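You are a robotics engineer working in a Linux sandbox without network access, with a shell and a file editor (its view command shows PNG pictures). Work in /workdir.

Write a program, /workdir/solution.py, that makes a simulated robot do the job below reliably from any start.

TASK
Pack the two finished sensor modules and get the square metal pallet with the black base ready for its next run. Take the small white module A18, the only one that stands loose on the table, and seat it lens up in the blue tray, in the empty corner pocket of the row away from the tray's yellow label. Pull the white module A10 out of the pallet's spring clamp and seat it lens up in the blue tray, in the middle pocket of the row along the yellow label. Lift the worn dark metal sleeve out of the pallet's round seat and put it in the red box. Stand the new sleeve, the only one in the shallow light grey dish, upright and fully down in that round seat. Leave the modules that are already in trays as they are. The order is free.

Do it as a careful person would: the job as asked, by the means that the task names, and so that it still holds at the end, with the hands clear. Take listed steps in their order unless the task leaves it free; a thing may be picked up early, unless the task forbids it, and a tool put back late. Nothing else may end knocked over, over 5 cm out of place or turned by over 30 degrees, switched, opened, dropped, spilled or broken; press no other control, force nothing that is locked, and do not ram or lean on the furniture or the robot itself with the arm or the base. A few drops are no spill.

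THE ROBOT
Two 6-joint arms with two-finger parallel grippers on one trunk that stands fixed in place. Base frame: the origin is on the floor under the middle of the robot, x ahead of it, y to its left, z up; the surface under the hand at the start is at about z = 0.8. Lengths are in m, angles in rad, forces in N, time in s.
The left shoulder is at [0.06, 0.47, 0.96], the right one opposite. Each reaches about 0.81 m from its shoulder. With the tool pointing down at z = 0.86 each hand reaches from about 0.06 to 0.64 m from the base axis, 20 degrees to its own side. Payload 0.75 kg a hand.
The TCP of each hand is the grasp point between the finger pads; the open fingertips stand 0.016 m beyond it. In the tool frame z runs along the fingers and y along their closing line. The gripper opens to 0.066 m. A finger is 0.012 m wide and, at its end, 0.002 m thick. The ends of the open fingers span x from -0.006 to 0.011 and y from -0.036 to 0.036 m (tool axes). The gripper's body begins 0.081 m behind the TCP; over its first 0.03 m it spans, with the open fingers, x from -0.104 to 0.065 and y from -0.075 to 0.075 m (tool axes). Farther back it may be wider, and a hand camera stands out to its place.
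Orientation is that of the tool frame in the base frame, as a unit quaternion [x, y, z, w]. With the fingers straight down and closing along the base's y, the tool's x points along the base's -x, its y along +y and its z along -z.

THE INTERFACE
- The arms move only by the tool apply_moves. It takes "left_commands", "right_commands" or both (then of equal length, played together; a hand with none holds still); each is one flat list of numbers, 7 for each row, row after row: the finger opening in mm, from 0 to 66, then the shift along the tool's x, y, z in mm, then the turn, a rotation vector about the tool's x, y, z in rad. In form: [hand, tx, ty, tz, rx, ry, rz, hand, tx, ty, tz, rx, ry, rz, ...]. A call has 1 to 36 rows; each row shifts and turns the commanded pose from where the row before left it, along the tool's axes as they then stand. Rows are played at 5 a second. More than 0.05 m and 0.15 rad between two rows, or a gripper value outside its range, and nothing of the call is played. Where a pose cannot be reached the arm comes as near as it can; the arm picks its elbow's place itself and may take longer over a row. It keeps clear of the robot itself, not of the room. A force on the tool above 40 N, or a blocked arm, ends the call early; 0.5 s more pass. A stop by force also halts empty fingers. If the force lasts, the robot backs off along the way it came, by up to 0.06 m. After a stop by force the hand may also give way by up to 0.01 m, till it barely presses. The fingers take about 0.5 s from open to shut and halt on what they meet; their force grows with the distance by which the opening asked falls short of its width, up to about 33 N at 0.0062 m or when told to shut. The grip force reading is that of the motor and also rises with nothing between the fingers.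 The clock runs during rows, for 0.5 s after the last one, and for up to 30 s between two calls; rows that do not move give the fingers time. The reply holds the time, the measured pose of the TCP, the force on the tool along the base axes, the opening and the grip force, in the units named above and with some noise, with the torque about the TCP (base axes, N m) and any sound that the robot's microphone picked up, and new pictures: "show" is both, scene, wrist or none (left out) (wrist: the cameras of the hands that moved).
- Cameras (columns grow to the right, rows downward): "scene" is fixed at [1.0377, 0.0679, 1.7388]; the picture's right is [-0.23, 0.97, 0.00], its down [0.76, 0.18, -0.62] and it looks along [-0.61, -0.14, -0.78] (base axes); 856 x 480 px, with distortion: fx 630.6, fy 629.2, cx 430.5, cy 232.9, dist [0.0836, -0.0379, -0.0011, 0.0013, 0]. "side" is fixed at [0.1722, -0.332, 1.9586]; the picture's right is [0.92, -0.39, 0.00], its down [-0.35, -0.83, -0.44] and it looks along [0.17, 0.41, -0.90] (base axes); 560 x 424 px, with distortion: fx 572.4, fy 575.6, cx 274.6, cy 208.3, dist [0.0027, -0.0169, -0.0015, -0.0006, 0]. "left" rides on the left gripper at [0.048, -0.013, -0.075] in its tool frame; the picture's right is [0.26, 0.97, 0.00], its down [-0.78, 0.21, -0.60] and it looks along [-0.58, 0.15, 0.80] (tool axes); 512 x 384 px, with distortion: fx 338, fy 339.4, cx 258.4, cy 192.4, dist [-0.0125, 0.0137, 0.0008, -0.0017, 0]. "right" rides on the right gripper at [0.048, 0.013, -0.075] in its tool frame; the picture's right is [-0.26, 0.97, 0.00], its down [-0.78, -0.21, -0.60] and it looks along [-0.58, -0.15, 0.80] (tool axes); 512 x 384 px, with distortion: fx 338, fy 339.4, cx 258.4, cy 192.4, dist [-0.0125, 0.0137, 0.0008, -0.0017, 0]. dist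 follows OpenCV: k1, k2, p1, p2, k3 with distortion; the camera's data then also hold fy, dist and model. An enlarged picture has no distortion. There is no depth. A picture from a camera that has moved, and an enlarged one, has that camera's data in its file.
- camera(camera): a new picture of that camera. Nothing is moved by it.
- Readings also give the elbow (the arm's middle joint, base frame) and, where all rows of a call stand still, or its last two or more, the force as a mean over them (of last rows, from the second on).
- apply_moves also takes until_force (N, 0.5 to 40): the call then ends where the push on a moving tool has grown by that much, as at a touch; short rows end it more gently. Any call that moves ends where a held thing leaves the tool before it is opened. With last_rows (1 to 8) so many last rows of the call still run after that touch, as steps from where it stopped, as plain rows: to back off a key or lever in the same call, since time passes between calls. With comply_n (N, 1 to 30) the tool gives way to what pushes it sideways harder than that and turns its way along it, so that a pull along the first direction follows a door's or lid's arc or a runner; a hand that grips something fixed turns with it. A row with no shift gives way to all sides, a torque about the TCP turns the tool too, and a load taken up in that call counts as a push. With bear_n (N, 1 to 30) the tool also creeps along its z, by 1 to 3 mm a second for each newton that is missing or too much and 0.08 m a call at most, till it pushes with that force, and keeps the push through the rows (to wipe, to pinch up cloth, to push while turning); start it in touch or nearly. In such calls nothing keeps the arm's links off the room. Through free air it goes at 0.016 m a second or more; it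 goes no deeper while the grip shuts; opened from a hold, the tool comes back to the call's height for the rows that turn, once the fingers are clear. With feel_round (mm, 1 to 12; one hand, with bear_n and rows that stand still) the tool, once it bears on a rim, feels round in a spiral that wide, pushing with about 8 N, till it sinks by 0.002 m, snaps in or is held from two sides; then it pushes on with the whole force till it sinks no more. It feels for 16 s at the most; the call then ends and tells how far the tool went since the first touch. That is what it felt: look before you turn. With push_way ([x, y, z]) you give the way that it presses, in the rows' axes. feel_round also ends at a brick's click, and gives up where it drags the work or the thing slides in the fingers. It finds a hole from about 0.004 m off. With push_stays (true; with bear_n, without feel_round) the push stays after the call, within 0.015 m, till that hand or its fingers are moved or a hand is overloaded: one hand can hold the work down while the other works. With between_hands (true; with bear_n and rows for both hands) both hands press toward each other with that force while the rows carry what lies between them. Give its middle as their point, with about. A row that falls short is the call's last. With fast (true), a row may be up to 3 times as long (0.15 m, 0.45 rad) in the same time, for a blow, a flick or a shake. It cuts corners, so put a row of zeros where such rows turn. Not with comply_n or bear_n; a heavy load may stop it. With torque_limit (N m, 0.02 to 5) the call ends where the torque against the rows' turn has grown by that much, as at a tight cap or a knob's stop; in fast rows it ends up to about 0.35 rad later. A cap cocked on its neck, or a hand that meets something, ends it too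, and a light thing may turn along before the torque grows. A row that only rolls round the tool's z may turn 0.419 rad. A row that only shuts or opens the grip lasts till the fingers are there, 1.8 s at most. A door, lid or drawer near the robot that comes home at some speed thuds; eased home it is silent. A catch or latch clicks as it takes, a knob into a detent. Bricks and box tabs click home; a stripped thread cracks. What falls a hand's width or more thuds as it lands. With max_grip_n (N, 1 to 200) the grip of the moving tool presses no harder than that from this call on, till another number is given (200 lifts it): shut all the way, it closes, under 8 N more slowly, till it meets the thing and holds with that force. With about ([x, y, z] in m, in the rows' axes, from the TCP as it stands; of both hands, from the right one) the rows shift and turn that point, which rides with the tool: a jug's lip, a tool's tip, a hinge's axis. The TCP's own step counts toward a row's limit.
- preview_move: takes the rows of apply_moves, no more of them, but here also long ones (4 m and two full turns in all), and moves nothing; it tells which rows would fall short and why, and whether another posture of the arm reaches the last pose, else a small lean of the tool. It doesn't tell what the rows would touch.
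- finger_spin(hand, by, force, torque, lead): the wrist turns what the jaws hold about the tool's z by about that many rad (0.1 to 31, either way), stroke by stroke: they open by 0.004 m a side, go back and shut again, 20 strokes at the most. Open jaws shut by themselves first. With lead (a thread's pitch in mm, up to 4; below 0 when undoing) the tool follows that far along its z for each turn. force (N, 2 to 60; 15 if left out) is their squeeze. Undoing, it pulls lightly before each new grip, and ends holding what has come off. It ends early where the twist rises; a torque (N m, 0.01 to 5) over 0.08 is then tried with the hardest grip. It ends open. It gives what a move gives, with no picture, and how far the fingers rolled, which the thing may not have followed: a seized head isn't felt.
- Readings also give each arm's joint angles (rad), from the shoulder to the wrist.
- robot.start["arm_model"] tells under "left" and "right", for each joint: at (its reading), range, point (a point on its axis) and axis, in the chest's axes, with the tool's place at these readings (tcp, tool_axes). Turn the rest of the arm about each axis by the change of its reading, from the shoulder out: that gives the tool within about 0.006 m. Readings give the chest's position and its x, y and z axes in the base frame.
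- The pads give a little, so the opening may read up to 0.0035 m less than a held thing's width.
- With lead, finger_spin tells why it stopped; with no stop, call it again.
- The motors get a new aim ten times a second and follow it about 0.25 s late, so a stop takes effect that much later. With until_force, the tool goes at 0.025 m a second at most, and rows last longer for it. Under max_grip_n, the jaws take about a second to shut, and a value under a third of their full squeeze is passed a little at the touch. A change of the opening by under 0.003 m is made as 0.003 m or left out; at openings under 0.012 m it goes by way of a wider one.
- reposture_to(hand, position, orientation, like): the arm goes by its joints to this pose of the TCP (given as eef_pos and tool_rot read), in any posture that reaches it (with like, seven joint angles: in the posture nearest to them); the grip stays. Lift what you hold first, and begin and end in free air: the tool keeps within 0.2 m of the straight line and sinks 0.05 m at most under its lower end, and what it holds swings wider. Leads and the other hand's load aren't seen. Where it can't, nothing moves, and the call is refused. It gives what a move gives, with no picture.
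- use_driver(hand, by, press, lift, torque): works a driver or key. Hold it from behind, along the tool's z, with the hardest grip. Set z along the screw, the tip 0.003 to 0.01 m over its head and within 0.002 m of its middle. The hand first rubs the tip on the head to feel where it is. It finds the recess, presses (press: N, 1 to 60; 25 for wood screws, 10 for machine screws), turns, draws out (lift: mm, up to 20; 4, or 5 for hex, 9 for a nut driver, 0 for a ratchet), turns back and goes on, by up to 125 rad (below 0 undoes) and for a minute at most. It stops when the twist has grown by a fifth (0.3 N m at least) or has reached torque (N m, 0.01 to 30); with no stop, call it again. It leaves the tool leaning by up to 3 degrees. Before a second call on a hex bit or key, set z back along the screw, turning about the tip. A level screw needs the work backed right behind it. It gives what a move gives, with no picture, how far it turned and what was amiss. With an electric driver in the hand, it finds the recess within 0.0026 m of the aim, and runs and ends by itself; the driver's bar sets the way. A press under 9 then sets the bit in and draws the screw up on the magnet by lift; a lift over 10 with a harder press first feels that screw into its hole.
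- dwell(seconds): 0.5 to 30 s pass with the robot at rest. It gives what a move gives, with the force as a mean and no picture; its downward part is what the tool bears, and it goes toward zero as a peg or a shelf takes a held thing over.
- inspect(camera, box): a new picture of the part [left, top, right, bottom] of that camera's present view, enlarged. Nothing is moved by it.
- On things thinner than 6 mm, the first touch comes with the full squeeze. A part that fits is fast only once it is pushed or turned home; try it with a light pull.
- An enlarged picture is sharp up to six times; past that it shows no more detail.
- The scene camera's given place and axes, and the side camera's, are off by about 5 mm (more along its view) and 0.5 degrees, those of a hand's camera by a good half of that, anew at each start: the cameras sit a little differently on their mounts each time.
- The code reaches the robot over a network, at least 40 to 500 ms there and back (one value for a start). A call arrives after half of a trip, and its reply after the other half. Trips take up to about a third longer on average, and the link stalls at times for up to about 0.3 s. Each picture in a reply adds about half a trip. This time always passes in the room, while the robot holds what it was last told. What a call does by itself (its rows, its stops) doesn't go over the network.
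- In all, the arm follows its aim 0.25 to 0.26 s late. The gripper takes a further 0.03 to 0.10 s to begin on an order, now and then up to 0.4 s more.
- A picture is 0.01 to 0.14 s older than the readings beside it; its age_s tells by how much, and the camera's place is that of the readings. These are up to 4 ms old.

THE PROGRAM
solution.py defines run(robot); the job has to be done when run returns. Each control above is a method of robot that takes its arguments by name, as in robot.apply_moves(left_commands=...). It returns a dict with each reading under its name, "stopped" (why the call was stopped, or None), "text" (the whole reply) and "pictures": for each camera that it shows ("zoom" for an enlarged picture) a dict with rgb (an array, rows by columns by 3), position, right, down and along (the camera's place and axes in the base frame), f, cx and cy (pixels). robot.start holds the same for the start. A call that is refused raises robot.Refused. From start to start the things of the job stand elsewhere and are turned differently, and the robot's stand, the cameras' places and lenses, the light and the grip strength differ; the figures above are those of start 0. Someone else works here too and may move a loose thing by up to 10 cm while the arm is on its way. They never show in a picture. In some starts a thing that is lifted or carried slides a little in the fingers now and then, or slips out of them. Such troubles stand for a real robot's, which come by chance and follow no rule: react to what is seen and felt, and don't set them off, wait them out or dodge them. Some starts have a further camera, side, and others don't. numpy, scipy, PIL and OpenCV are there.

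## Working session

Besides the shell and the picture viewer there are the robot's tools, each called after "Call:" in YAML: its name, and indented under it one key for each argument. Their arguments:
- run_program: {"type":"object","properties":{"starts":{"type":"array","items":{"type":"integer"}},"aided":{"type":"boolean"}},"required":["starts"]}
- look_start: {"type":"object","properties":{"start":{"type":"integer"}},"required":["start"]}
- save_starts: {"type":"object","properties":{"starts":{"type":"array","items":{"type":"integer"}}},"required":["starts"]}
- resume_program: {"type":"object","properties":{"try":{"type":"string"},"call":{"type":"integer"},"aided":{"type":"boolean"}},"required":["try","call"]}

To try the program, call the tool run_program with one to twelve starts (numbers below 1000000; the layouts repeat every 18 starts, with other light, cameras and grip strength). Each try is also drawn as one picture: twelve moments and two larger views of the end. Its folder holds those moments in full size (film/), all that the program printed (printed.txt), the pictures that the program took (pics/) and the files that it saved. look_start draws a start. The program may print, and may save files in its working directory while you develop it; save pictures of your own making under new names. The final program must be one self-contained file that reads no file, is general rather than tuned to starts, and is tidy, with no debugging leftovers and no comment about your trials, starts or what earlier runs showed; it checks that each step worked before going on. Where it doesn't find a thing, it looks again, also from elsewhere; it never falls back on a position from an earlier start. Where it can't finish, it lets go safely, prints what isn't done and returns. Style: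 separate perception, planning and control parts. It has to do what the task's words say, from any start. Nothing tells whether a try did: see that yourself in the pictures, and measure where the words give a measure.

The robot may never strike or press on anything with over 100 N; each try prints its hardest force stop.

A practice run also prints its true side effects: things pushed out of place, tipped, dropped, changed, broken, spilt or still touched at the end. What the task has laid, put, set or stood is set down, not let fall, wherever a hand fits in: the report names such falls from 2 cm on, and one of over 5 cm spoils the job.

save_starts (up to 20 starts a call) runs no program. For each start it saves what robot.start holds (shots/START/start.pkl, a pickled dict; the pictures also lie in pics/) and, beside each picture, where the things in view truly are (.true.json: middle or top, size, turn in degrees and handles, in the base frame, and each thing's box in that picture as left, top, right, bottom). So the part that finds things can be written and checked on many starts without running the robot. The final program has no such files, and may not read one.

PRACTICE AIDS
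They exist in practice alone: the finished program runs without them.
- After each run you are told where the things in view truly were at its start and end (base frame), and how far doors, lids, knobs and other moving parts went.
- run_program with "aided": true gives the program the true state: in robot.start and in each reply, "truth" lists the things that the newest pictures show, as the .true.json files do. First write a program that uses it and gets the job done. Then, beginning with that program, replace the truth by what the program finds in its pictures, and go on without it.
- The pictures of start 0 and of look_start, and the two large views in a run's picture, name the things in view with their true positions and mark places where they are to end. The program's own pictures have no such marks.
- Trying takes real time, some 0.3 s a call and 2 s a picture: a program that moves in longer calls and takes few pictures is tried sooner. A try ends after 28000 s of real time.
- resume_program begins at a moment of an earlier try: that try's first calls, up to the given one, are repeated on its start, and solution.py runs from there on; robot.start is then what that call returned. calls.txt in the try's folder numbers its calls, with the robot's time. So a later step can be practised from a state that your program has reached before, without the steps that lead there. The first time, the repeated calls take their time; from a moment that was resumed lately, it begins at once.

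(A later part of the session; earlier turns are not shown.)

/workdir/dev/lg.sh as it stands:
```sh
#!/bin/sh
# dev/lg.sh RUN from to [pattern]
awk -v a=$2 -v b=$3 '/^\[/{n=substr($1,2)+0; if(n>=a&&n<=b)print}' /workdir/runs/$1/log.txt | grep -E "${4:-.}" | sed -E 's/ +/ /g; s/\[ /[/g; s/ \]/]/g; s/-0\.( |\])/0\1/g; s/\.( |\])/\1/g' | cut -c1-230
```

Call:
run_program:
  starts: [29,35,43,45,46,47,48,49,50,51,52,53]
  aided: true

```text
start 29: the program ran to its end; ended at 365 s after 111 calls; force stops 0; side effects: none; picture: runs/016_start29/film.png
truly, at the start (base frame, m): sensor module middle [0.657, -0.156, 0.814], turned -63.0 degrees; blue module tray back right pocket top [0.436, -0.324, 0.805], turned -90.0 degrees; sensor module middle [0.369, -0.074, 0.872], turned -90.0 degrees; blue module tray front middle pocket top [0.382, -0.27, 0.805], turned -90.0 degrees; worn lens sleeve middle [0.42, -0.058, 0.858], turned -90.0 degrees; red reject box middle [0.458, 0.133, 0.817], turned -34.0 degrees; lens sleeve middle [0.594, -0.015, 0.815], turned -90.0 degrees; round pallet seat top [0.42, -0.058, 0.847], turned -90.0 degrees; workpiece pallet middle [0.399, -0.07, 0.835], turned -90.0 degrees; nest jaw middle [0.379, -0.105, 0.852], slid to 0.0004 (shut 0.0, open 0.006); pressure knob middle [0.585, 0.17, 0.866], turned to 0.0 degrees (shut -90.0, open 45.0); blue module tray middle [0.409, -0.27, 0.807], turned -90.0 degrees; sensor module middle [0.436, -0.216, 0.819], turned -90.0 degrees; sleeve dish middle [0.594, -0.015, 0.808], turned -86.0 degrees; air valve lever middle [0.585, 0.271, 0.865], turned to 0.0 degrees (shut 0.0, open 90.0); hex key middle [0.699, -0.03, 0.802], turned -78.0 degrees
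truly, at the end (base frame, m): sensor module middle [0.436, -0.324, 0.819], turned -91.0 degrees; blue module tray back right pocket top [0.436, -0.324, 0.805], turned -90.0 degrees; sensor module middle [0.383, -0.269, 0.819], turned -90.0 degrees; blue module tray front middle pocket top [0.382, -0.27, 0.805], turned -90.0 degrees; worn lens sleeve middle [0.452, 0.133, 0.815], turned -65.0 degrees; red reject box middle [0.458, 0.133, 0.817], turned -34.0 degrees; lens sleeve middle [0.42, -0.058, 0.858], turned -30.0 degrees; round pallet seat top [0.42, -0.058, 0.847], turned -90.0 degrees; blue module tray middle [0.409, -0.27, 0.807], turned -90.0 degrees; sensor module middle [0.436, -0.216, 0.819], turned -90.0 degrees; alcohol dispenser dish middle [0.565, 0.4, 0.863], slid to -0.0 (shut 0.0, open 0.005); nest jaw middle [0.379, -0.105, 0.852], slid to -0.0 (shut 0.0, open 0.006); alcohol dispenser middle [0.565, 0.4, 0.827], turned -90.0 degrees; air valve lever middle [0.585, 0.271, 0.865], turned to 0.0 degrees (shut 0.0, open 90.0); workpiece pallet middle [0.399, -0.07, 0.835], turned -90.0 degrees
truly, parts that move: nest jaw slides from 0 (shut) to 6 (open) mm: 0.4 at the start, -0 to 0.5 on the way, -0 at the end; pressure knob turns from -90 (shut) to 45 (open) degrees: 0 at the start, 0 to 0 on the way, 0 at the end; air valve lever turns from 0 (shut) to 90 (open) degrees: 0 at the start, 0 to 0 on the way, 0 at the end; alcohol dispenser dish slides from 0 (shut) to 5 (open) mm: -0 at the start, -0 to -0 on the way, -0 at the end
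A18 is not where it was

start 35: the program ran to its end; ended at 419 s after 169 calls; force stops 0; side effects: none; picture: runs/016_start35/film.png
truly, at the start (base frame, m): sensor module middle [0.602, -0.24, 0.814], turned -74.0 degrees; blue module tray back right pocket top [0.482, -0.224, 0.805], turned -90.0 degrees; sensor module middle [0.415, 0.026, 0.872], turned -90.0 degrees; blue module tray front middle pocket top [0.428, -0.17, 0.805], turned -90.0 degrees; worn lens sleeve middle [0.466, 0.042, 0.858], turned -90.0 degrees; red reject box middle [0.528, 0.284, 0.817], turned -178.0 degrees; lens sleeve middle [0.64, 0.085, 0.815], turned -90.0 degrees; round pallet seat top [0.466, 0.042, 0.847], turned -90.0 degrees; nest jaw middle [0.425, -0.005, 0.852], slid to 0.0004 (shut 0.0, open 0.006); workpiece pallet middle [0.445, 0.03, 0.835], turned -90.0 degrees; sensor module middle [0.482, -0.116, 0.819], turned -90.0 degrees; return button middle [0.644, -0.752, 0.855], slid to -0.0 (shut 0.0, open 0.003); sleeve dish middle [0.64, 0.085, 0.808], turned -86.0 degrees; feed button middle [0.644, -0.805, 0.855], slid to -0.0 (shut 0.0, open 0.003); test button middle [0.642, -0.655, 0.843], slid to -0.0 (shut 0.0, open 0.003); blue module tray middle [0.455, -0.17, 0.807], turned -90.0 degrees
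truly, at the end (base frame, m): sensor module middle [0.481, -0.223, 0.819], turned -90.0 degrees; blue module tray back right pocket top [0.482, -0.224, 0.805], turned -90.0 degrees; sensor module middle [0.428, -0.171, 0.819], turned -91.0 degrees; blue module tray front middle pocket top [0.428, -0.17, 0.805], turned -90.0 degrees; worn lens sleeve middle [0.524, 0.284, 0.815], turned -72.0 degrees; red reject box middle [0.528, 0.284, 0.817], turned -178.0 degrees; lens sleeve middle [0.466, 0.041, 0.858], turned -147.0 degrees; round pallet seat top [0.466, 0.042, 0.847], turned -90.0 degrees; blue module tray middle [0.455, -0.17, 0.807], turned -90.0 degrees; sensor module middle [0.482, -0.116, 0.819], turned -90.0 degrees
truly, parts that move: nest jaw slides from 0 (shut) to 6 (open) mm: 0.4 at the start, -0 to 0.6 on the way, -0 at the end; return button slides from 0 (shut) to 3 (open) mm: -0 at the start, -0 to -0 on the way, -0 at the end; feed button slides from 0 (shut) to 3 (open) mm: -0 at the start, -0 to -0 on the way, -0 at the end; test button slides from 0 (shut) to 3 (open) mm: -0 at the start, -0 to -0 on the way, -0 at the end; store button slides from 0 (shut) to 3 (open) mm: -0 at the start, -0 to -0 on the way, -0 at the end; emergency stop button slides from 0 (shut) to 7 (open) mm: 0 at the start, 0 to 0 on the way, 0 at the end; trim dial turns from -90 (shut) to 90 (open) degrees: 0 at the start, 0 to 0 on the way, 0 at the end; nest switch turns from 0 (shut) to 90 (open) degrees: 0 at the start, 0 to 0 on the way, 0 at the end

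start 43: the program ran to its end; ended at 444 s after 130 calls; force stops 0; side effects: none; picture: runs/016_start43/film.png
truly, at the start (base frame, m): sensor module middle [0.602, 0.033, 0.814], turned -109.0 degrees; blue module tray back right pocket top [0.522, -0.124, 0.805], turned -90.0 degrees; sensor module middle [0.455, 0.126, 0.872], turned -90.0 degrees; blue module tray front middle pocket top [0.468, -0.07, 0.805], turned -90.0 degrees; worn lens sleeve middle [0.506, 0.142, 0.858], turned -90.0 degrees; red reject box middle [0.379, 0.405, 0.817], turned 142.0 degrees; lens sleeve middle [0.68, 0.185, 0.815], turned -90.0 degrees; round pallet seat top [0.506, 0.142, 0.847], turned -90.0 degrees; nest jaw middle [0.465, 0.095, 0.852], slid to 0.0004 (shut 0.0, open 0.006); blue module tray middle [0.495, -0.07, 0.807], turned -90.0 degrees; sensor module middle [0.522, -0.016, 0.819], turned -90.0 degrees; workpiece pallet middle [0.485, 0.13, 0.835], turned -90.0 degrees
truly, at the end (base frame, m): sensor module middle [0.651, 0.01, 0.814], turned -100.0 degrees; blue module tray back right pocket top [0.522, -0.124, 0.805], turned -90.0 degrees; sensor module middle [0.467, -0.07, 0.819], turned -90.0 degrees; blue module tray front middle pocket top [0.468, -0.07, 0.805], turned -90.0 degrees; worn lens sleeve middle [0.376, 0.404, 0.815], turned -68.0 degrees; red reject box middle [0.379, 0.405, 0.817], turned 142.0 degrees; lens sleeve middle [0.505, 0.142, 0.858], turned -89.0 degrees; round pallet seat top [0.506, 0.142, 0.847], turned -90.0 degrees; nest jaw middle [0.465, 0.095, 0.852], slid to -0.0 (shut 0.0, open 0.006); workpiece pallet middle [0.485, 0.13, 0.835], turned -90.0 degrees; trim dial middle [0.6, -0.468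, 0.849], turned to 0.0 degrees (shut -90.0, open 90.0); pressure knob middle [0.635, 0.37, 0.866], turned to 0.0 degrees (shut -90.0, open 45.0); store button middle [0.592, -0.522, 0.843], slid to -0.0 (shut 0.0, open 0.003)
truly, parts that move: nest jaw slides from 0 (shut) to 6 (open) mm: 0.4 at the start, -0 to 0.6 on the way, -0 at the end; pressure knob turns from -90 (shut) to 45 (open) degrees: 0 at the start, 0 to 0 on the way, 0 at the end; trim dial turns from -90 (shut) to 90 (open) degrees: 0 at the start, 0 to 0 on the way, 0 at the end; air valve lever turns from 0 (shut) to 90 (open) degrees: 0 at the start, 0 to 0 on the way, 0 at the end; alcohol dispenser dish slides from 0 (shut) to 5 (open) mm: -0 at the start, -0 to -0 on the way, -0 at the end; right spares door turns from 0 (shut) to 110 (open) degrees: 0 at the start, 0 to 0 on the way, 0 at the end; store button slides from 0 (shut) to 3 (open) mm: -0 at the start, -0 to -0 on the way, -0 at the end
A18 is not where it was
no way to bring A18 to its place
new does not go down into its place
no way to bring A18 to its place
Not done: module A18 in its pocket

start 45: the program ran to its end; ended at 435 s after 134 calls; force stops 0; side effects: none; picture: runs/016_start45/film.png
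truly, at the start (base frame, m): sensor module middle [0.491, 0.049, 0.814], turned -72.0 degrees; blue module tray back right pocket top [0.391, -0.124, 0.805], turned -90.0 degrees; sensor module middle [0.324, 0.126, 0.872], turned -90.0 degrees; blue module tray front middle pocket top [0.337, -0.07, 0.805], turned -90.0 degrees; worn lens sleeve middle [0.375, 0.142, 0.858], turned -90.0 degrees; red reject box middle [0.408, 0.352, 0.817], turned -95.0 degrees; lens sleeve middle [0.549, 0.185, 0.815], turned -90.0 degrees; round pallet seat top [0.375, 0.142, 0.847], turned -90.0 degrees; blue module tray middle [0.364, -0.07, 0.807], turned -90.0 degrees; sensor module middle [0.391, -0.016, 0.819], turned -90.0 degrees; nest jaw middle [0.334, 0.095, 0.852], slid to 0.0004 (shut 0.0, open 0.006); workpiece pallet middle [0.354, 0.13, 0.835], turned -90.0 degrees; sensor module middle [0.551, -0.269, 0.819], turned -88.0 degrees; sensor module middle [0.552, -0.323, 0.819], turned -88.0 degrees; sensor module middle [0.605, -0.267, 0.819], turned -88.0 degrees; black module tray middle [0.579, -0.322, 0.807], turned -88.0 degrees
truly, at the end (base frame, m): sensor module middle [0.393, -0.119, 0.819], turned -89.0 degrees; blue module tray back right pocket top [0.393, -0.12, 0.805], turned -89.0 degrees; sensor module middle [0.338, -0.067, 0.819], turned 90.0 degrees; blue module tray front middle pocket top [0.338, -0.067, 0.805], turned -89.0 degrees; worn lens sleeve middle [0.406, 0.352, 0.815], turned -124.0 degrees; red reject box middle [0.408, 0.352, 0.817], turned -95.0 degrees; lens sleeve middle [0.375, 0.141, 0.858], turned -75.0 degrees; round pallet seat top [0.375, 0.142, 0.847], turned -90.0 degrees; pressure knob middle [0.535, 0.37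, 0.866], turned to 0.0 degrees (shut -90.0, open 45.0); trim dial middle [0.5, -0.468, 0.849], turned to 0.0 degrees (shut -90.0, open 90.0); air valve lever middle [0.535, 0.471, 0.865], turned to 0.0 degrees (shut 0.0, open 90.0); workpiece pallet middle [0.354, 0.13, 0.835], turned -90.0 degrees; nest jaw middle [0.334, 0.095, 0.852], slid to -0.0 (shut 0.0, open 0.006); alcohol dispenser dish middle [0.515, 0.6, 0.863], slid to -0.0 (shut 0.0, open 0.005); sensor module middle [0.553, -0.377, 0.819], turned -88.0 degrees; sensor module middle [0.552, -0.323, 0.819], turned -88.0 degrees
truly, parts that move: nest jaw slides from 0 (shut) to 6 (open) mm: 0.4 at the start, -0 to 0.6 on the way, -0 at the end; pressure knob turns from -90 (shut) to 45 (open) degrees: 0 at the start, 0 to 0 on the way, 0 at the end; air valve lever turns from 0 (shut) to 90 (open) degrees: 0 at the start, 0 to 0 on the way, 0 at the end; alcohol dispenser dish slides from 0 (shut) to 5 (open) mm: -0 at the start, -0 to -0 on the way, -0 at the end; trim dial turns from -90 (shut) to 90 (open) degrees: 0 at the start, 0 to 0 on the way, 0 at the end
the right hand does not settle

start 46: the program ran to its end; ended at 480 s after 132 calls; force stops 0; side effects: none; picture: runs/016_start46/film.png
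truly, at the start (base frame, m): sensor module middle [0.564, 0.072, 0.814], turned 140.0 degrees; blue module tray back right pocket top [0.441, -0.124, 0.805], turned -90.0 degrees; sensor module middle [0.374, 0.126, 0.872], turned -90.0 degrees; blue module tray front middle pocket top [0.387, -0.07, 0.805], turned -90.0 degrees; worn lens sleeve middle [0.425, 0.142, 0.858], turned -90.0 degrees; red reject box middle [0.312, 0.386, 0.817], turned 145.0 degrees; lens sleeve middle [0.599, 0.185, 0.815], turned -90.0 degrees; round pallet seat top [0.425, 0.142, 0.847], turned -90.0 degrees; blue module tray middle [0.414, -0.07, 0.807], turned -90.0 degrees; sensor module middle [0.441, -0.016, 0.819], turned -90.0 degrees; nest jaw middle [0.384, 0.095, 0.852], slid to 0.0004 (shut 0.0, open 0.006); workpiece pallet middle [0.404, 0.13, 0.835], turned -90.0 degrees; sensor module middle [0.601, -0.269, 0.819], turned -89.0 degrees; pressure knob middle [0.535, 0.37, 0.866], turned to 0.0 degrees (shut -90.0, open 45.0); sensor module middle [0.602, -0.323, 0.819], turned -89.0 degrees; sleeve dish middle [0.599, 0.185, 0.808], turned -86.0 degrees
truly, at the end (base frame, m): sensor module middle [0.441, -0.124, 0.819], turned -90.0 degrees; blue module tray back right pocket top [0.441, -0.124, 0.805], turned -90.0 degrees; sensor module middle [0.387, -0.07, 0.819], turned -90.0 degrees; blue module tray front middle pocket top [0.387, -0.07, 0.805], turned -90.0 degrees; worn lens sleeve middle [0.309, 0.385, 0.815], turned -64.0 degrees; red reject box middle [0.312, 0.386, 0.817], turned 145.0 degrees; lens sleeve middle [0.425, 0.142, 0.858], turned -75.0 degrees; round pallet seat top [0.425, 0.142, 0.847], turned -90.0 degrees; trim dial middle [0.5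, -0.468, 0.849], turned to 0.0 degrees (shut -90.0, open 90.0); pressure knob middle [0.535, 0.37, 0.866], turned to 0.0 degrees (shut -90.0, open 45.0); air valve lever middle [0.535, 0.471, 0.865], turned to 0.0 degrees (shut 0.0, open 90.0); store button middle [0.492, -0.522, 0.843], slid to -0.0 (shut 0.0, open 0.003); test button middle [0.492, -0.555, 0.843], slid to -0.0 (shut 0.0, open 0.003); workpiece pallet middle [0.404, 0.13, 0.835], turned -90.0 degrees; nest jaw middle [0.384, 0.095, 0.852], slid to -0.0 (shut 0.0, open 0.006); alcohol dispenser dish middle [0.515, 0.6, 0.863], slid to -0.0 (shut 0.0, open 0.005)
truly, parts that move: nest jaw slides from 0 (shut) to 6 (open) mm: 0.4 at the start, -0 to 0.6 on the way, -0 at the end; pressure knob turns from -90 (shut) to 45 (open) degrees: 0 at the start, 0 to 0 on the way, 0 at the end; air valve lever turns from 0 (shut) to 90 (open) degrees: 0 at the start, 0 to 0 on the way, 0 at the end; alcohol dispenser dish slides from 0 (shut) to 5 (open) mm: -0 at the start, -0 to -0 on the way, -0 at the end; trim dial turns from -90 (shut) to 90 (open) degrees: 0 at the start, 0 to 0 on the way, 0 at the end; store button slides from 0 (shut) to 3 (open) mm: -0 at the start, -0 to -0 on the way, -0 at the end; test button slides from 0 (shut) to 3 (open) mm: -0 at the start, -0 to -0 on the way, -0 at the end; pallet stopper slides from 0 (shut) to 12 (open) mm: -0 at the start, -0 to -0 on the way, -0 at the end
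A18 is not where it was

start 47: the program ran to its end; ended at 447 s after 135 calls; force stops 0; side effects: none; picture: runs/016_start47/film.png
truly, at the start (base frame, m): sensor module middle [0.657, -0.156, 0.814], turned -63.0 degrees; blue module tray back right pocket top [0.436, -0.324, 0.805], turned -90.0 degrees; sensor module middle [0.369, -0.074, 0.872], turned -90.0 degrees; blue module tray front middle pocket top [0.382, -0.27, 0.805], turned -90.0 degrees; worn lens sleeve middle [0.42, -0.058, 0.858], turned -90.0 degrees; red reject box middle [0.458, 0.133, 0.817], turned -34.0 degrees; lens sleeve middle [0.594, -0.015, 0.815], turned -90.0 degrees; round pallet seat top [0.42, -0.058, 0.847], turned -90.0 degrees; nest jaw middle [0.379, -0.105, 0.852], slid to 0.0004 (shut 0.0, open 0.006); workpiece pallet middle [0.399, -0.07, 0.835], turned -90.0 degrees; blue module tray middle [0.409, -0.27, 0.807], turned -90.0 degrees; sensor module middle [0.436, -0.216, 0.819], turned -90.0 degrees; pressure knob middle [0.585, 0.17, 0.866], turned to 0.0 degrees (shut -90.0, open 45.0); sleeve dish middle [0.594, -0.015, 0.808], turned -86.0 degrees; air valve lever middle [0.585, 0.271, 0.865], turned to 0.0 degrees (shut 0.0, open 90.0)
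truly, at the end (base frame, m): sensor module middle [0.437, -0.324, 0.819], turned -91.0 degrees; blue module tray back right pocket top [0.436, -0.324, 0.805], turned -90.0 degrees; sensor module middle [0.382, -0.27, 0.819], turned 90.0 degrees; blue module tray front middle pocket top [0.382, -0.27, 0.805], turned -90.0 degrees; worn lens sleeve middle [0.453, 0.132, 0.815], turned -66.0 degrees; red reject box middle [0.458, 0.133, 0.817], turned -34.0 degrees; lens sleeve middle [0.42, -0.058, 0.858], turned -26.0 degrees; round pallet seat top [0.419, -0.059, 0.847], turned -90.0 degrees; blue module tray middle [0.409, -0.27, 0.807], turned -90.0 degrees; sensor module middle [0.436, -0.216, 0.819], turned -90.0 degrees; alcohol dispenser dish middle [0.565, 0.4, 0.863], slid to -0.0 (shut 0.0, open 0.005); nest jaw middle [0.379, -0.105, 0.852], slid to -0.0 (shut 0.0, open 0.006); alcohol dispenser middle [0.565, 0.4, 0.827], turned -90.0 degrees; air valve lever middle [0.585, 0.271, 0.865], turned to 0.0 degrees (shut 0.0, open 90.0); foam cleaning sponge middle [0.56, 0.48, 0.813]; workpiece pallet middle [0.399, -0.07, 0.835], turned -90.0 degrees
truly, parts that move: nest jaw slides from 0 (shut) to 6 (open) mm: 0.4 at the start, -0 to 0.6 on the way, -0 at the end; pressure knob turns from -90 (shut) to 45 (open) degrees: 0 at the start, 0 to 0 on the way, 0 at the end; air valve lever turns from 0 (shut) to 90 (open) degrees: 0 at the start, 0 to 0 on the way, 0 at the end; alcohol dispenser dish slides from 0 (shut) to 5 (open) mm: -0 at the start, -0 to -0 on the way, -0 at the end
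the right hand does not settle

start 48: the program ran to its end; ended at 336 s after 98 calls; force stops 0; side effects: none; picture: runs/016_start48/film.png
truly, at the start (base frame, m): sensor module middle [0.411, 0.008, 0.814], turned 11.0 degrees; blue module tray back right pocket top [0.316, -0.124, 0.805], turned -90.0 degrees; sensor module middle [0.249, 0.126, 0.872], turned -90.0 degrees; blue module tray front middle pocket top [0.262, -0.07, 0.805], turned -90.0 degrees; worn lens sleeve middle [0.3, 0.142, 0.858], turned -90.0 degrees; red reject box middle [0.389, 0.359, 0.817], turned 4.0 degrees; lens sleeve middle [0.474, 0.185, 0.815], turned -90.0 degrees; round pallet seat top [0.3, 0.142, 0.847], turned -90.0 degrees; sensor module middle [0.316, -0.016, 0.819], turned -90.0 degrees; nest jaw middle [0.259, 0.095, 0.852], slid to 0.0004 (shut 0.0, open 0.006); workpiece pallet middle [0.279, 0.13, 0.835], turned -90.0 degrees; blue module tray middle [0.289, -0.07, 0.807], turned -90.0 degrees; pressure knob middle [0.535, 0.37, 0.866], turned to 0.0 degrees (shut -90.0, open 45.0); sleeve dish middle [0.474, 0.185, 0.808], turned -86.0 degrees; air valve lever middle [0.535, 0.471, 0.865], turned to 0.0 degrees (shut 0.0, open 90.0); hex key middle [0.579, 0.17, 0.802], turned -78.0 degrees
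truly, at the end (base frame, m): sensor module middle [0.316, -0.123, 0.819], turned 90.0 degrees; blue module tray back right pocket top [0.316, -0.124, 0.805], turned -90.0 degrees; sensor module middle [0.261, -0.071, 0.819], turned 91.0 degrees; blue module tray front middle pocket top [0.262, -0.07, 0.805], turned -90.0 degrees; worn lens sleeve middle [0.385, 0.358, 0.815], turned -55.0 degrees; red reject box middle [0.389, 0.359, 0.817], turned 4.0 degrees; lens sleeve middle [0.3, 0.142, 0.858], turned -75.0 degrees; round pallet seat top [0.3, 0.142, 0.847], turned -90.0 degrees; trim dial middle [0.5, -0.468, 0.849], turned to 0.0 degrees (shut -90.0, open 90.0); workpiece pallet middle [0.279, 0.13, 0.835], turned -90.0 degrees; pressure knob middle [0.535, 0.37, 0.866], turned to 0.0 degrees (shut -90.0, open 45.0); sensor module middle [0.478, -0.377, 0.819], turned -89.0 degrees; sensor module middle [0.477, -0.323, 0.819], turned -89.0 degrees; nest jaw middle [0.259, 0.095, 0.852], slid to -0.0 (shut 0.0, open 0.006); air valve lever middle [0.535, 0.471, 0.865], turned to 0.0 degrees (shut 0.0, open 90.0); sensor module middle [0.476, -0.269, 0.819], turned -89.0 degrees
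truly, parts that move: nest jaw slides from 0 (shut) to 6 (open) mm: 0.4 at the start, -0 to 0.6 on the way, -0 at the end; pressure knob turns from -90 (shut) to 45 (open) degrees: 0 at the start, 0 to 0 on the way, 0 at the end; air valve lever turns from 0 (shut) to 90 (open) degrees: 0 at the start, 0 to 0 on the way, 0 at the end; trim dial turns from -90 (shut) to 90 (open) degrees: 0 at the start, 0 to 0 on the way, 0 at the end; store button slides from 0 (shut) to 3 (open) mm: -0 at the start, -0 to -0 on the way, -0 at the end; alcohol dispenser dish slides from 0 (shut) to 5 (open) mm: -0 at the start, -0 to -0 on the way, -0 at the end

start 49: the program ran to its end; ended at 349 s after 98 calls; force stops 0; side effects: none; picture: runs/016_start49/film.png
truly, at the start (base frame, m): sensor module middle [0.427, -0.081, 0.814], turned 25.0 degrees; blue module tray back right pocket top [0.351, -0.174, 0.805], turned -90.0 degrees; sensor module middle [0.284, 0.076, 0.872], turned -90.0 degrees; blue module tray front middle pocket top [0.297, -0.12, 0.805], turned -90.0 degrees; worn lens sleeve middle [0.335, 0.092, 0.858], turned -90.0 degrees; red reject box middle [0.347, 0.353, 0.817], turned -57.0 degrees; lens sleeve middle [0.509, 0.135, 0.815], turned -90.0 degrees; round pallet seat top [0.335, 0.092, 0.847], turned -90.0 degrees; sensor module middle [0.351, -0.066, 0.819], turned -90.0 degrees; blue module tray middle [0.324, -0.12, 0.807], turned -90.0 degrees; nest jaw middle [0.294, 0.045, 0.852], slid to 0.0004 (shut 0.0, open 0.006); workpiece pallet middle [0.314, 0.08, 0.835], turned -90.0 degrees; sleeve dish middle [0.509, 0.135, 0.808], turned -86.0 degrees; pressure knob middle [0.585, 0.32, 0.866], turned to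 0.0 degrees (shut -90.0, open 45.0); air valve lever middle [0.585, 0.421, 0.865], turned to 0.0 degrees (shut 0.0, open 90.0); sensor module middle [0.565, -0.317, 0.819], turned -88.0 degrees
truly, at the end (base frame, m): sensor module middle [0.351, -0.174, 0.819], turned 90.0 degrees; blue module tray back right pocket top [0.351, -0.174, 0.805], turned -90.0 degrees; sensor module middle [0.297, -0.12, 0.819], turned 90.0 degrees; blue module tray front middle pocket top [0.297, -0.12, 0.805], turned -90.0 degrees; worn lens sleeve middle [0.343, 0.351, 0.815], turned -74.0 degrees; red reject box middle [0.347, 0.353, 0.817], turned -57.0 degrees; lens sleeve middle [0.334, 0.092, 0.858], turned -70.0 degrees; round pallet seat top [0.335, 0.092, 0.847], turned -90.0 degrees; sensor module middle [0.512, -0.373, 0.819], turned -88.0 degrees; sensor module middle [0.511, -0.319, 0.819], turned -88.0 degrees; sensor module middle [0.513, -0.427, 0.819], turned -88.0 degrees; blue module tray middle [0.324, -0.12, 0.807], turned -90.0 degrees; workpiece pallet middle [0.314, 0.08, 0.835], turned -90.0 degrees; air valve lever middle [0.585, 0.421, 0.865], turned to 0.0 degrees (shut 0.0, open 90.0); pressure knob middle [0.585, 0.32, 0.866], turned to 0.0 degrees (shut -90.0, open 45.0); black module tray middle [0.539, -0.372, 0.807], turned -88.0 degrees
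truly, parts that move: nest jaw slides from 0 (shut) to 6 (open) mm: 0.4 at the start, -0 to 0.6 on the way, -0 at the end; pressure knob turns from -90 (shut) to 45 (open) degrees: 0 at the start, 0 to 0 on the way, 0 at the end; air valve lever turns from 0 (shut) to 90 (open) degrees: 0 at the start, 0 to 0 on the way, 0 at the end; trim dial turns from -90 (shut) to 90 (open) degrees: 0 at the start, 0 to 0 on the way, 0 at the end; alcohol dispenser dish slides from 0 (shut) to 5 (open) mm: -0 at the start, -0 to -0 on the way, -0 at the end

start 50: the program ran to its end; ended at 539 s after 151 calls; force stops 0; side effects: none; picture: runs/016_start50/film.png
truly, at the start (base frame, m): sensor module middle [0.564, 0.03, 0.814], turned 163.0 degrees; blue module tray back right pocket top [0.47, -0.174, 0.805], turned -90.0 degrees; sensor module middle [0.403, 0.076, 0.872], turned -90.0 degrees; blue module tray front middle pocket top [0.416, -0.12, 0.805], turned -90.0 degrees; worn lens sleeve middle [0.454, 0.092, 0.858], turned -90.0 degrees; red reject box middle [0.396, 0.267, 0.817], turned -92.0 degrees; lens sleeve middle [0.628, 0.135, 0.815], turned -90.0 degrees; round pallet seat top [0.454, 0.092, 0.847], turned -90.0 degrees; nest jaw middle [0.413, 0.045, 0.852], slid to 0.0004 (shut 0.0, open 0.006); workpiece pallet middle [0.433, 0.08, 0.835], turned -90.0 degrees; blue module tray middle [0.443, -0.12, 0.807], turned -90.0 degrees; sensor module middle [0.47, -0.066, 0.819], turned -90.0 degrees; pressure knob middle [0.585, 0.32, 0.866], turned to 0.0 degrees (shut -90.0, open 45.0); sleeve dish middle [0.628, 0.135, 0.808], turned -86.0 degrees; air valve lever middle [0.585, 0.421, 0.865], turned to 0.0 degrees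 (shut 0.0, open 90.0)
truly, at the end (base frame, m): sensor module middle [0.471, -0.174, 0.819], turned 90.0 degrees; blue module tray back right pocket top [0.472, -0.174, 0.805], turned -90.0 degrees; sensor module middle [0.417, -0.12, 0.819], turned -91.0 degrees; blue module tray front middle pocket top [0.418, -0.12, 0.805], turned -90.0 degrees; worn lens sleeve middle [0.394, 0.267, 0.815], turned -125.0 degrees; red reject box middle [0.396, 0.267, 0.817], turned -92.0 degrees; lens sleeve middle [0.453, 0.092, 0.858], turned -75.0 degrees; round pallet seat top [0.454, 0.092, 0.847], turned -90.0 degrees; air valve lever middle [0.585, 0.421, 0.865], turned to 0.0 degrees (shut 0.0, open 90.0); pressure knob middle [0.585, 0.32, 0.866], turned to 0.0 degrees (shut -90.0, open 45.0); trim dial middle [0.55, -0.518, 0.849], turned to 0.0 degrees (shut -90.0, open 90.0); alcohol dispenser dish middle [0.565, 0.55, 0.863], slid to -0.0 (shut 0.0, open 0.005); store button middle [0.542, -0.572, 0.843], slid to -0.0 (shut 0.0, open 0.003); workpiece pallet middle [0.433, 0.08, 0.835], turned -90.0 degrees; blue module tray middle [0.445, -0.12, 0.807], turned -90.0 degrees; nest jaw middle [0.413, 0.045, 0.852], slid to -0.0 (shut 0.0, open 0.006)
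truly, parts that move: nest jaw slides from 0 (shut) to 6 (open) mm: 0.4 at the start, -0 to 0.6 on the way, -0 at the end; pressure knob turns from -90 (shut) to 45 (open) degrees: 0 at the start, 0 to 0 on the way, 0 at the end; air valve lever turns from 0 (shut) to 90 (open) degrees: 0 at the start, 0 to 0 on the way, 0 at the end; alcohol dispenser dish slides from 0 (shut) to 5 (open) mm: -0 at the start, -0 to -0 on the way, -0 at the end; trim dial turns from -90 (shut) to 90 (open) degrees: 0 at the start, 0 to 0 on the way, 0 at the end; store button slides from 0 (shut) to 3 (open) mm: -0 at the start, -0 to -0 on the way, -0 at the end
A18 is not where it was

start 51: the program ran to its end; ended at 373 s after 110 calls; force stops 0; side effects: none; picture: runs/016_start51/film.png
truly, at the start (base frame, m): sensor module middle [0.642, -0.106, 0.814], turned 128.0 degrees; blue module tray back right pocket top [0.444, -0.324, 0.805], turned -90.0 degrees; sensor module middle [0.377, -0.074, 0.872], turned -90.0 degrees; blue module tray front middle pocket top [0.39, -0.27, 0.805], turned -90.0 degrees; worn lens sleeve middle [0.428, -0.058, 0.858], turned -90.0 degrees; red reject box middle [0.303, 0.13, 0.817], turned -139.0 degrees; lens sleeve middle [0.602, -0.015, 0.815], turned -90.0 degrees; round pallet seat top [0.428, -0.058, 0.847], turned -90.0 degrees; workpiece pallet middle [0.407, -0.07, 0.835], turned -90.0 degrees; nest jaw middle [0.387, -0.105, 0.852], slid to 0.0004 (shut 0.0, open 0.006); blue module tray middle [0.417, -0.27, 0.807], turned -90.0 degrees; sensor module middle [0.444, -0.216, 0.819], turned -90.0 degrees; pressure knob middle [0.585, 0.17, 0.866], turned to 0.0 degrees (shut -90.0, open 45.0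); sleeve dish middle [0.602, -0.015, 0.808], turned -86.0 degrees; air valve lever middle [0.585, 0.271, 0.865], turned to 0.0 degrees (shut 0.0, open 90.0); sensor module middle [0.604, -0.469, 0.819], turned -88.0 degrees
truly, at the end (base frame, m): sensor module middle [0.445, -0.323, 0.819], turned 90.0 degrees; blue module tray back right pocket top [0.444, -0.324, 0.805], turned -90.0 degrees; sensor module middle [0.39, -0.269, 0.819], turned -90.0 degrees; blue module tray front middle pocket top [0.39, -0.27, 0.805], turned -90.0 degrees; worn lens sleeve middle [0.298, 0.13, 0.815], turned -80.0 degrees; red reject box middle [0.303, 0.13, 0.817], turned -139.0 degrees; lens sleeve middle [0.427, -0.059, 0.858], turned -54.0 degrees; round pallet seat top [0.428, -0.058, 0.847], turned -90.0 degrees; blue module tray middle [0.417, -0.27, 0.807], turned -90.0 degrees; sensor module middle [0.444, -0.216, 0.819], turned -90.0 degrees; nest jaw middle [0.387, -0.105, 0.852], slid to -0.0 (shut 0.0, open 0.006); alcohol dispenser dish middle [0.565, 0.4, 0.863], slid to -0.0 (shut 0.0, open 0.005); alcohol dispenser middle [0.565, 0.4, 0.827], turned -90.0 degrees; air valve lever middle [0.585, 0.271, 0.865], turned to 0.0 degrees (shut 0.0, open 90.0); foam cleaning sponge middle [0.56, 0.48, 0.813]; workpiece pallet middle [0.407, -0.07, 0.835], turned -90.0 degrees
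truly, parts that move: nest jaw slides from 0 (shut) to 6 (open) mm: 0.4 at the start, -0 to 0.6 on the way, -0 at the end; pressure knob turns from -90 (shut) to 45 (open) degrees: 0 at the start, 0 to 0 on the way, 0 at the end; air valve lever turns from 0 (shut) to 90 (open) degrees: 0 at the start, 0 to 0 on the way, 0 at the end; alcohol dispenser dish slides from 0 (shut) to 5 (open) mm: -0 at the start, -0 to -0 on the way, -0 at the end; pallet stopper slides from 0 (shut) to 12 (open) mm: -0 at the start, -0 to -0 on the way, -0 at the end
new does not go down into its place

start 52: the program ran to its end; ended at 315 s after 93 calls; force stops 0; side effects: none; picture: runs/016_start52/film.png
truly, at the start (base frame, m): sensor module middle [0.551, 0.007, 0.814], turned -52.0 degrees; blue module tray back right pocket top [0.476, -0.074, 0.805], turned -90.0 degrees; sensor module middle [0.409, 0.176, 0.872], turned -90.0 degrees; blue module tray front middle pocket top [0.422, -0.02, 0.805], turned -90.0 degrees; worn lens sleeve middle [0.46, 0.192, 0.858], turned -90.0 degrees; red reject box middle [0.374, 0.375, 0.817], turned 125.0 degrees; lens sleeve middle [0.634, 0.235, 0.815], turned -90.0 degrees; round pallet seat top [0.46, 0.192, 0.847], turned -90.0 degrees; blue module tray middle [0.449, -0.02, 0.807], turned -90.0 degrees; sensor module middle [0.476, 0.034, 0.819], turned -90.0 degrees; nest jaw middle [0.419, 0.145, 0.852], slid to 0.0004 (shut 0.0, open 0.006); workpiece pallet middle [0.439, 0.18, 0.835], turned -90.0 degrees; pressure knob middle [0.635, 0.42, 0.866], turned to 0.0 degrees (shut -90.0, open 45.0); air valve lever middle [0.635, 0.521, 0.865], turned to 0.0 degrees (shut 0.0, open 90.0); sleeve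 dish middle [0.634, 0.235, 0.808], turned -86.0 degrees; sensor module middle [0.636, -0.219, 0.819], turned -89.0 degrees
truly, at the end (base frame, m): sensor module middle [0.476, -0.072, 0.819], turned -91.0 degrees; blue module tray back right pocket top [0.475, -0.073, 0.805], turned -90.0 degrees; sensor module middle [0.422, -0.019, 0.819], turned 90.0 degrees; blue module tray front middle pocket top [0.422, -0.019, 0.805], turned -90.0 degrees; worn lens sleeve middle [0.371, 0.374, 0.815], turned -101.0 degrees; red reject box middle [0.374, 0.375, 0.817], turned 125.0 degrees; lens sleeve middle [0.459, 0.192, 0.858], turned -76.0 degrees; round pallet seat top [0.46, 0.192, 0.847], turned -90.0 degrees; nest jaw middle [0.419, 0.145, 0.852], slid to -0.0 (shut 0.0, open 0.006); workpiece pallet middle [0.439, 0.18, 0.835], turned -90.0 degrees; trim dial middle [0.6, -0.418, 0.849], turned to 0.0 degrees (shut -90.0, open 90.0); store button middle [0.592, -0.472, 0.843], slid to -0.0 (shut 0.0, open 0.003); test button middle [0.592, -0.505, 0.843], slid to -0.0 (shut 0.0, open 0.003); pressure knob middle [0.635, 0.42, 0.866], turned to 0.0 degrees (shut -90.0, open 45.0)
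truly, parts that move: nest jaw slides from 0 (shut) to 6 (open) mm: 0.4 at the start, -0 to 0.6 on the way, -0 at the end; pressure knob turns from -90 (shut) to 45 (open) degrees: 0 at the start, 0 to 0 on the way, 0 at the end; air valve lever turns from 0 (shut) to 90 (open) degrees: 0 at the start, 0 to 0 on the way, 0 at the end; trim dial turns from -90 (shut) to 90 (open) degrees: 0 at the start, 0 to 0 on the way, 0 at the end; store button slides from 0 (shut) to 3 (open) mm: -0 at the start, -0 to -0 on the way, -0 at the end; test button slides from 0 (shut) to 3 (open) mm: -0 at the start, -0 to -0 on the way, -0 at the end; alcohol dispenser dish slides from 0 (shut) to 5 (open) mm: -0 at the start, -0 to -0 on the way, -0 at the end

start 53: the program ran to its end; ended at 350 s after 120 calls; force stops 0; side effects: none; picture: runs/016_start53/film.png
truly, at the start (base frame, m): sensor module middle [0.602, -0.24, 0.814], turned -74.0 degrees; blue module tray back right pocket top [0.482, -0.224, 0.805], turned -90.0 degrees; sensor module middle [0.415, 0.026, 0.872], turned -90.0 degrees; blue module tray front middle pocket top [0.428, -0.17, 0.805], turned -90.0 degrees; worn lens sleeve middle [0.466, 0.042, 0.858], turned -90.0 degrees; red reject box middle [0.528, 0.284, 0.817], turned -178.0 degrees; lens sleeve middle [0.64, 0.085, 0.815], turned -90.0 degrees; round pallet seat top [0.466, 0.042, 0.847], turned -90.0 degrees; nest jaw middle [0.425, -0.005, 0.852], slid to 0.0004 (shut 0.0, open 0.006); workpiece pallet middle [0.445, 0.03, 0.835], turned -90.0 degrees; blue module tray middle [0.455, -0.17, 0.807], turned -90.0 degrees; sensor module middle [0.482, -0.116, 0.819], turned -90.0 degrees; sleeve dish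 middle [0.64, 0.085, 0.808], turned -86.0 degrees; pressure knob middle [0.685, 0.27, 0.866], turned to 0.0 degrees (shut -90.0, open 45.0)
truly, at the end (base frame, m): sensor module middle [0.481, -0.226, 0.819], turned -90.0 degrees; blue module tray back right pocket top [0.482, -0.227, 0.805], turned -90.0 degrees; sensor module middle [0.427, -0.173, 0.819], turned -90.0 degrees; blue module tray front middle pocket top [0.428, -0.173, 0.805], turned -90.0 degrees; worn lens sleeve middle [0.522, 0.283, 0.815], turned -87.0 degrees; red reject box middle [0.528, 0.284, 0.817], turned -178.0 degrees; lens sleeve middle [0.465, 0.042, 0.858], turned -149.0 degrees; round pallet seat top [0.466, 0.042, 0.847], turned -90.0 degrees; blue module tray middle [0.455, -0.173, 0.807], turned -90.0 degrees; sensor module middle [0.483, -0.118, 0.819], turned -90.0 degrees
truly, parts that move: nest jaw slides from 0 (shut) to 6 (open) mm: 0.4 at the start, -0 to 0.6 on the way, -0 at the end; pressure knob turns from -90 (shut) to 45 (open) degrees: 0 at the start, 0 to 0 on the way, 0 at the end; air valve lever turns from 0 (shut) to 90 (open) degrees: 0 at the start, 0 to 0 on the way, 0 at the end; alcohol dispenser dish slides from 0 (shut) to 5 (open) mm: -0 at the start, -0 to -0 on the way, -0 at the end
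```

```bash
cd /workdir; for s in 43 51; do n=$(grep "new does not" runs/016_start$s/log.txt | sed 's/].*//;s/\[//'); echo "== $s $n"; dev/lg.sh 016_start$s $((n-24)) $((n+8)) 'held|HOLD|PLAN|LETGO|PRINT' | cut -c1-110 | sed 's/held new //'| awk 'NR<12||NR>24'; done
```

```text
== 43 112
[88] still 0.71 slid 0.72 [0 0 -0.1 0.2 0.3 0] true [3 0 53] tilt 0
[88] still 0.71 slid 0.72 [0 0 -0.1 0.2 0.3 0] true [3 0 53] tilt 0
[89] still 0.71 slid 0.70 [-0.2 0 0 0.1 0.6 0] true [1 2 25] tilt 1
[90] still 0.74 slid 0.73 [-0.2 0 0 0.2 0.5 0] true [-1 1 28] tilt 0
[91] still 0.68 slid 0.68 [-0.8 0.1 0.8 0 -1.1 0] true [0 1 20] tilt 0
[92] still 0.63 slid 0.64 [-1 0.1 0.9 0 -0.9 0] true [1 0 15] tilt 1
[93] still 0.62 slid 0.64 [-1 0.1 0.9 0.1 -0.6 0] true [2 -1 15] tilt 1
[94] still 0.76 slid 0.71 [-1.1 0.1 1.2 -0.1 -1.3 0] true [2 1 31] tilt 1
[95] still 0.67 slid 0.69 [-0.9 0.1 0.8 0.2 -0.7 0] true [0 1 18] tilt 0
[96] still 0.70 slid 0.69 [-0.9 0.1 0.8 0.1 -0.7 0] true [0 1 21] tilt 0
[97] still 0.69 slid 0.71 [-0.9 0.1 0.8 0.1 -0.6 0] true [0 1 19] tilt 0
[111] still 0.64 slid 0.66 [-1.3 0.2 1 0.3 0.2 0] true [1 1 15] tilt 1
[112] still 0.65 slid 0.67 [-1.2 0.2 0.9 0.3 0.3 0] true [1 0 15] tilt 1
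[112] PRINT new does not go down into its place
[113] PLAN new left w 14 tilt -30 r 0.0 to pallet [504.1 145 846.7] yaw -0
[115] still 0.69 slid 0.69 [-0.6 0.1 0 0.1 0.9 0] true [-1 0 52] tilt 1
[115] still 0.69 slid 0.69 [-0.6 0.1 0 0.1 0.9 0] true [-1 0 52] tilt 1
[116] still 0.63 slid 0.65 [-0.7 0 0.1 -0.1 1.1 0] true [-2 1 29] tilt 2
[117] still 0.57 slid 0.58 [-0.6 0 0.1 0 1 0] true [-2 0 19] tilt 1
[118] still 0.57 slid 0.58 [-0.6 0.1 0 0.2 1.1 0] true [-1 -1 19] tilt 1
[119] still 0.52 slid 0.52 [-1.1 0.2 0.3 0.4 1.2 0] true [-1 0 12] tilt 1
[120] LETGO new settled 0.53 askew 0.52 [-0.9 0.2 0.3 -0.1 0.1 0] [-0.8 0.3 0.2 0.2 0 0] true [-1 0 11] tilt 0
== 51 97
[73] HOLD new n 71 mid [4.3 -0.1 17.4] axis [-37.2 -0.1 -43.6]
[74] still 0.72 slid 0.75 [0.5 0.4 -0.3 -0.1 0.1 0] true [174 42 3] tilt 0
[74] PLAN new right w 13 tilt -40 r 0.0 to pallet [427.2 -61.2 846.8] yaw 75
[75] still 0.61 slid 0.63 [1 0.8 -0.9 -1.9 2.1 0] true [0 -1 51] tilt 1
[75] still 0.61 slid 0.63 [1 0.8 -0.9 -1.9 2.1 0] true [0 -1 51] tilt 1
[76] still 0.64 slid 0.68 [0.9 0.8 -0.7 -1.3 1.6 0] SLID true [0 -1 27] tilt 0
[77] still 0.66 slid 0.65 [0 -0.1 -0.3 -0.7 1.1 0] true [1 -2 21] tilt 2
[78] still 0.67 slid 0.66 [0 0 -0.3 -0.6 0.9 0] true [0 -2 20] tilt 2
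[79] still 0.67 slid 0.66 [0 0 -0.2 -0.6 0.9 0] true [1 -2 20] tilt 3
[80] still 0.63 slid 0.62 [0.2 0 -0.3 -0.9 1 0] true [1 -1 16] tilt 3
[81] still 0.61 slid 0.64 [0 -0.2 -0.3 -1.9 1.9 -0.1] true [2 0 16] tilt 2
[95] still 0.68 slid 0.64 [-5.4 -4.8 1.8 -2.6 3 0.1] true [0 -3 19] tilt 1
[96] still 0.57 slid 0.58 [-0.1 -0.3 -0.3 -2.3 2.3 -0.1] true [1 -2 16] tilt 1
[97] still 0.59 slid 0.62 [0 -0.3 -0.3 -2.3 2.2 -0.1] true [1 -1 16] tilt 2
[97] PRINT new does not go down into its place
[98] PLAN new right w 13 tilt -43 r 0.0 to pallet [427.3 -61.2 846.8] yaw 45
[99] still 0.80 slid 0.81 [-0.5 -0.5 0.3 -0.8 0.9 0] true [0 -1 53] tilt 1
[99] still 0.80 slid 0.81 [-0.5 -0.5 0.3 -0.8 0.9 0] true [0 -1 53] tilt 1
[100] still 0.80 slid 0.81 [-0.5 -0.5 0.3 -0.8 0.9 0] true [-1 -2 29] tilt 1
[101] still 0.70 slid 0.70 [-0.6 -0.7 0.4 -0.9 0.9 0] true [-1 -2 19] tilt 1
[102] still 0.62 slid 0.61 [-0.5 -0.6 0.3 -0.9 0.8 0] true [-1 -1 12] tilt 1
[103] LETGO new settled 0.60 askew 0.61 [0.1 -0.3 -0.3 -0.5 0.1 0] [0.6 0.1 -0.6 -1.2 1.1 0] true [-1 -1 11] t
```

```bash
cd /workdir/dev; head -26 pl1.py | cut -c1-200; grep -n "STRAIGHT_ELBOW\|FOREARM\|HAND =" ../src/p3b_kinematics.py | head -5; grep -h "TRUTH A1[08] moved" ../runs/01[2-6]_start*/log.txt | awk '{gsub(/[][]/," "); dx=$8-$5; dy=$9-$6; d=sqrt(dx*dx+dy*dy); if(d>20) printf "(%d,%d)->(%d,%d) %d; ", $5,$6,$8,$9,d}'
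```

```text
from lib import *
from t2 import knob
import time
def truth_world(i):
    st=pickle.load(open(f'/workdir/shots/{i}/start.pkl','rb')); w=World(st); th=things(i); k=knob(i)
    if np.isnan(k[0]): k=np.array([.64,th['pallet'][1,3]+.24,0])
    th['post']=standing(*(k+[-.04,-.52,0])[:2])
    for n,kind in dict(pallet=PALLET,tray=TRAY,box=BOX,dish=DISH,post=POST,A18=MODULE,A10=MODULE,A17=MODULE,worn=WORN_SLEEVE,new=NEW_SLEEVE).items():
        w.enter(n,kind,th[n],resting(th[n],.01,5*DEG))
    v=w.view('scene',st['pictures']['scene'])
    for n in ('pallet','tray','box','dish','post'): w.observe(v,n)
    w.aim(v); w.clutter.add(v,w.hulls())
    if 'side' in st['pictures']:
        v2=w.view('side',st['pictures']['side'])
        for n in ('pallet','tray','box','dish','post'): w.observe(v2,n)
        w.aim(v2); w.clutter.add(v2,w.hulls())
    for n in th: w.belief.values[n]=th[n]
    for s in SIDES: w.hands[s].joints=joints_for(s,pose((.26,.38*(1 if s=='left' else -1),1.12),POINTING_DOWN))
    return w,v
def cmap(w,P,v):
    f,_=overhead(v,(.15,.9),(-.7,.7),TABLE,.002); im=f.rgb[:375,:700,::-1].copy(); c=w.clutter
    up=lambda a:cv2.resize(np.float32(a),(700,375),interpolation=0)
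    im[...,1]=np.clip(im[...,1]+up(c.bare)*40,0,255); im[...,2]=np.clip(im[...,2]+up(c.heights)*1800,0,255)
    for s in P._free_spots('new'): cv2.circle(im,tuple(((s.pose(w)[:2,3]-(.15,-.7))/.002).astype(int)[::-1].tolist()),3,(255,0,0),-1)
    return im
if __name__=='__main__':
7:UPPER_ARM, FOREARM, HAND = np.array([0.05955, 0, 0.3]), 0.3, 0.1998
8:STRAIGHT_ELBOW = math.atan2(UPPER_ARM[0], UPPER_ARM[2])
9:LOWEST = np.array([-3.05, -1.81, STRAIGHT_ELBOW + 0.15, -3.05, 0.15, -3.05])
28:    frames[2, ..., :3, 3] = elbow + FOREARM * fore[..., 2] + HAND * tool[..., 2]
46:    bend = np.arccos(np.clip((x * x + y * y + z * z - upper ** 2 - FOREARM ** 2) / (2 * upper * FOREARM), -1, 1))
(450,37)->(523,-21) 93; (564,72)->(585,21) 55; (657,-156)->(571,-135) 88; (427,-81)->(423,-132) 51; (551,7)->(619,25) 70; (517,-31)->(464,52) 98; (576,-17)->(596,-82) 68; (248,-166)->(224,-182) 28; (657,-156)->(712,-139) 57; (602,39)->(618,89) 52; (282,-39)->(269,31) 71; (341,22)->(330,-67) 89; (576,-17)->(503,9) 77; (657,-156)->(601,-156) 56; (602,33)->(651,10) 54; (277,-98)->(249,-190) 96; 
```

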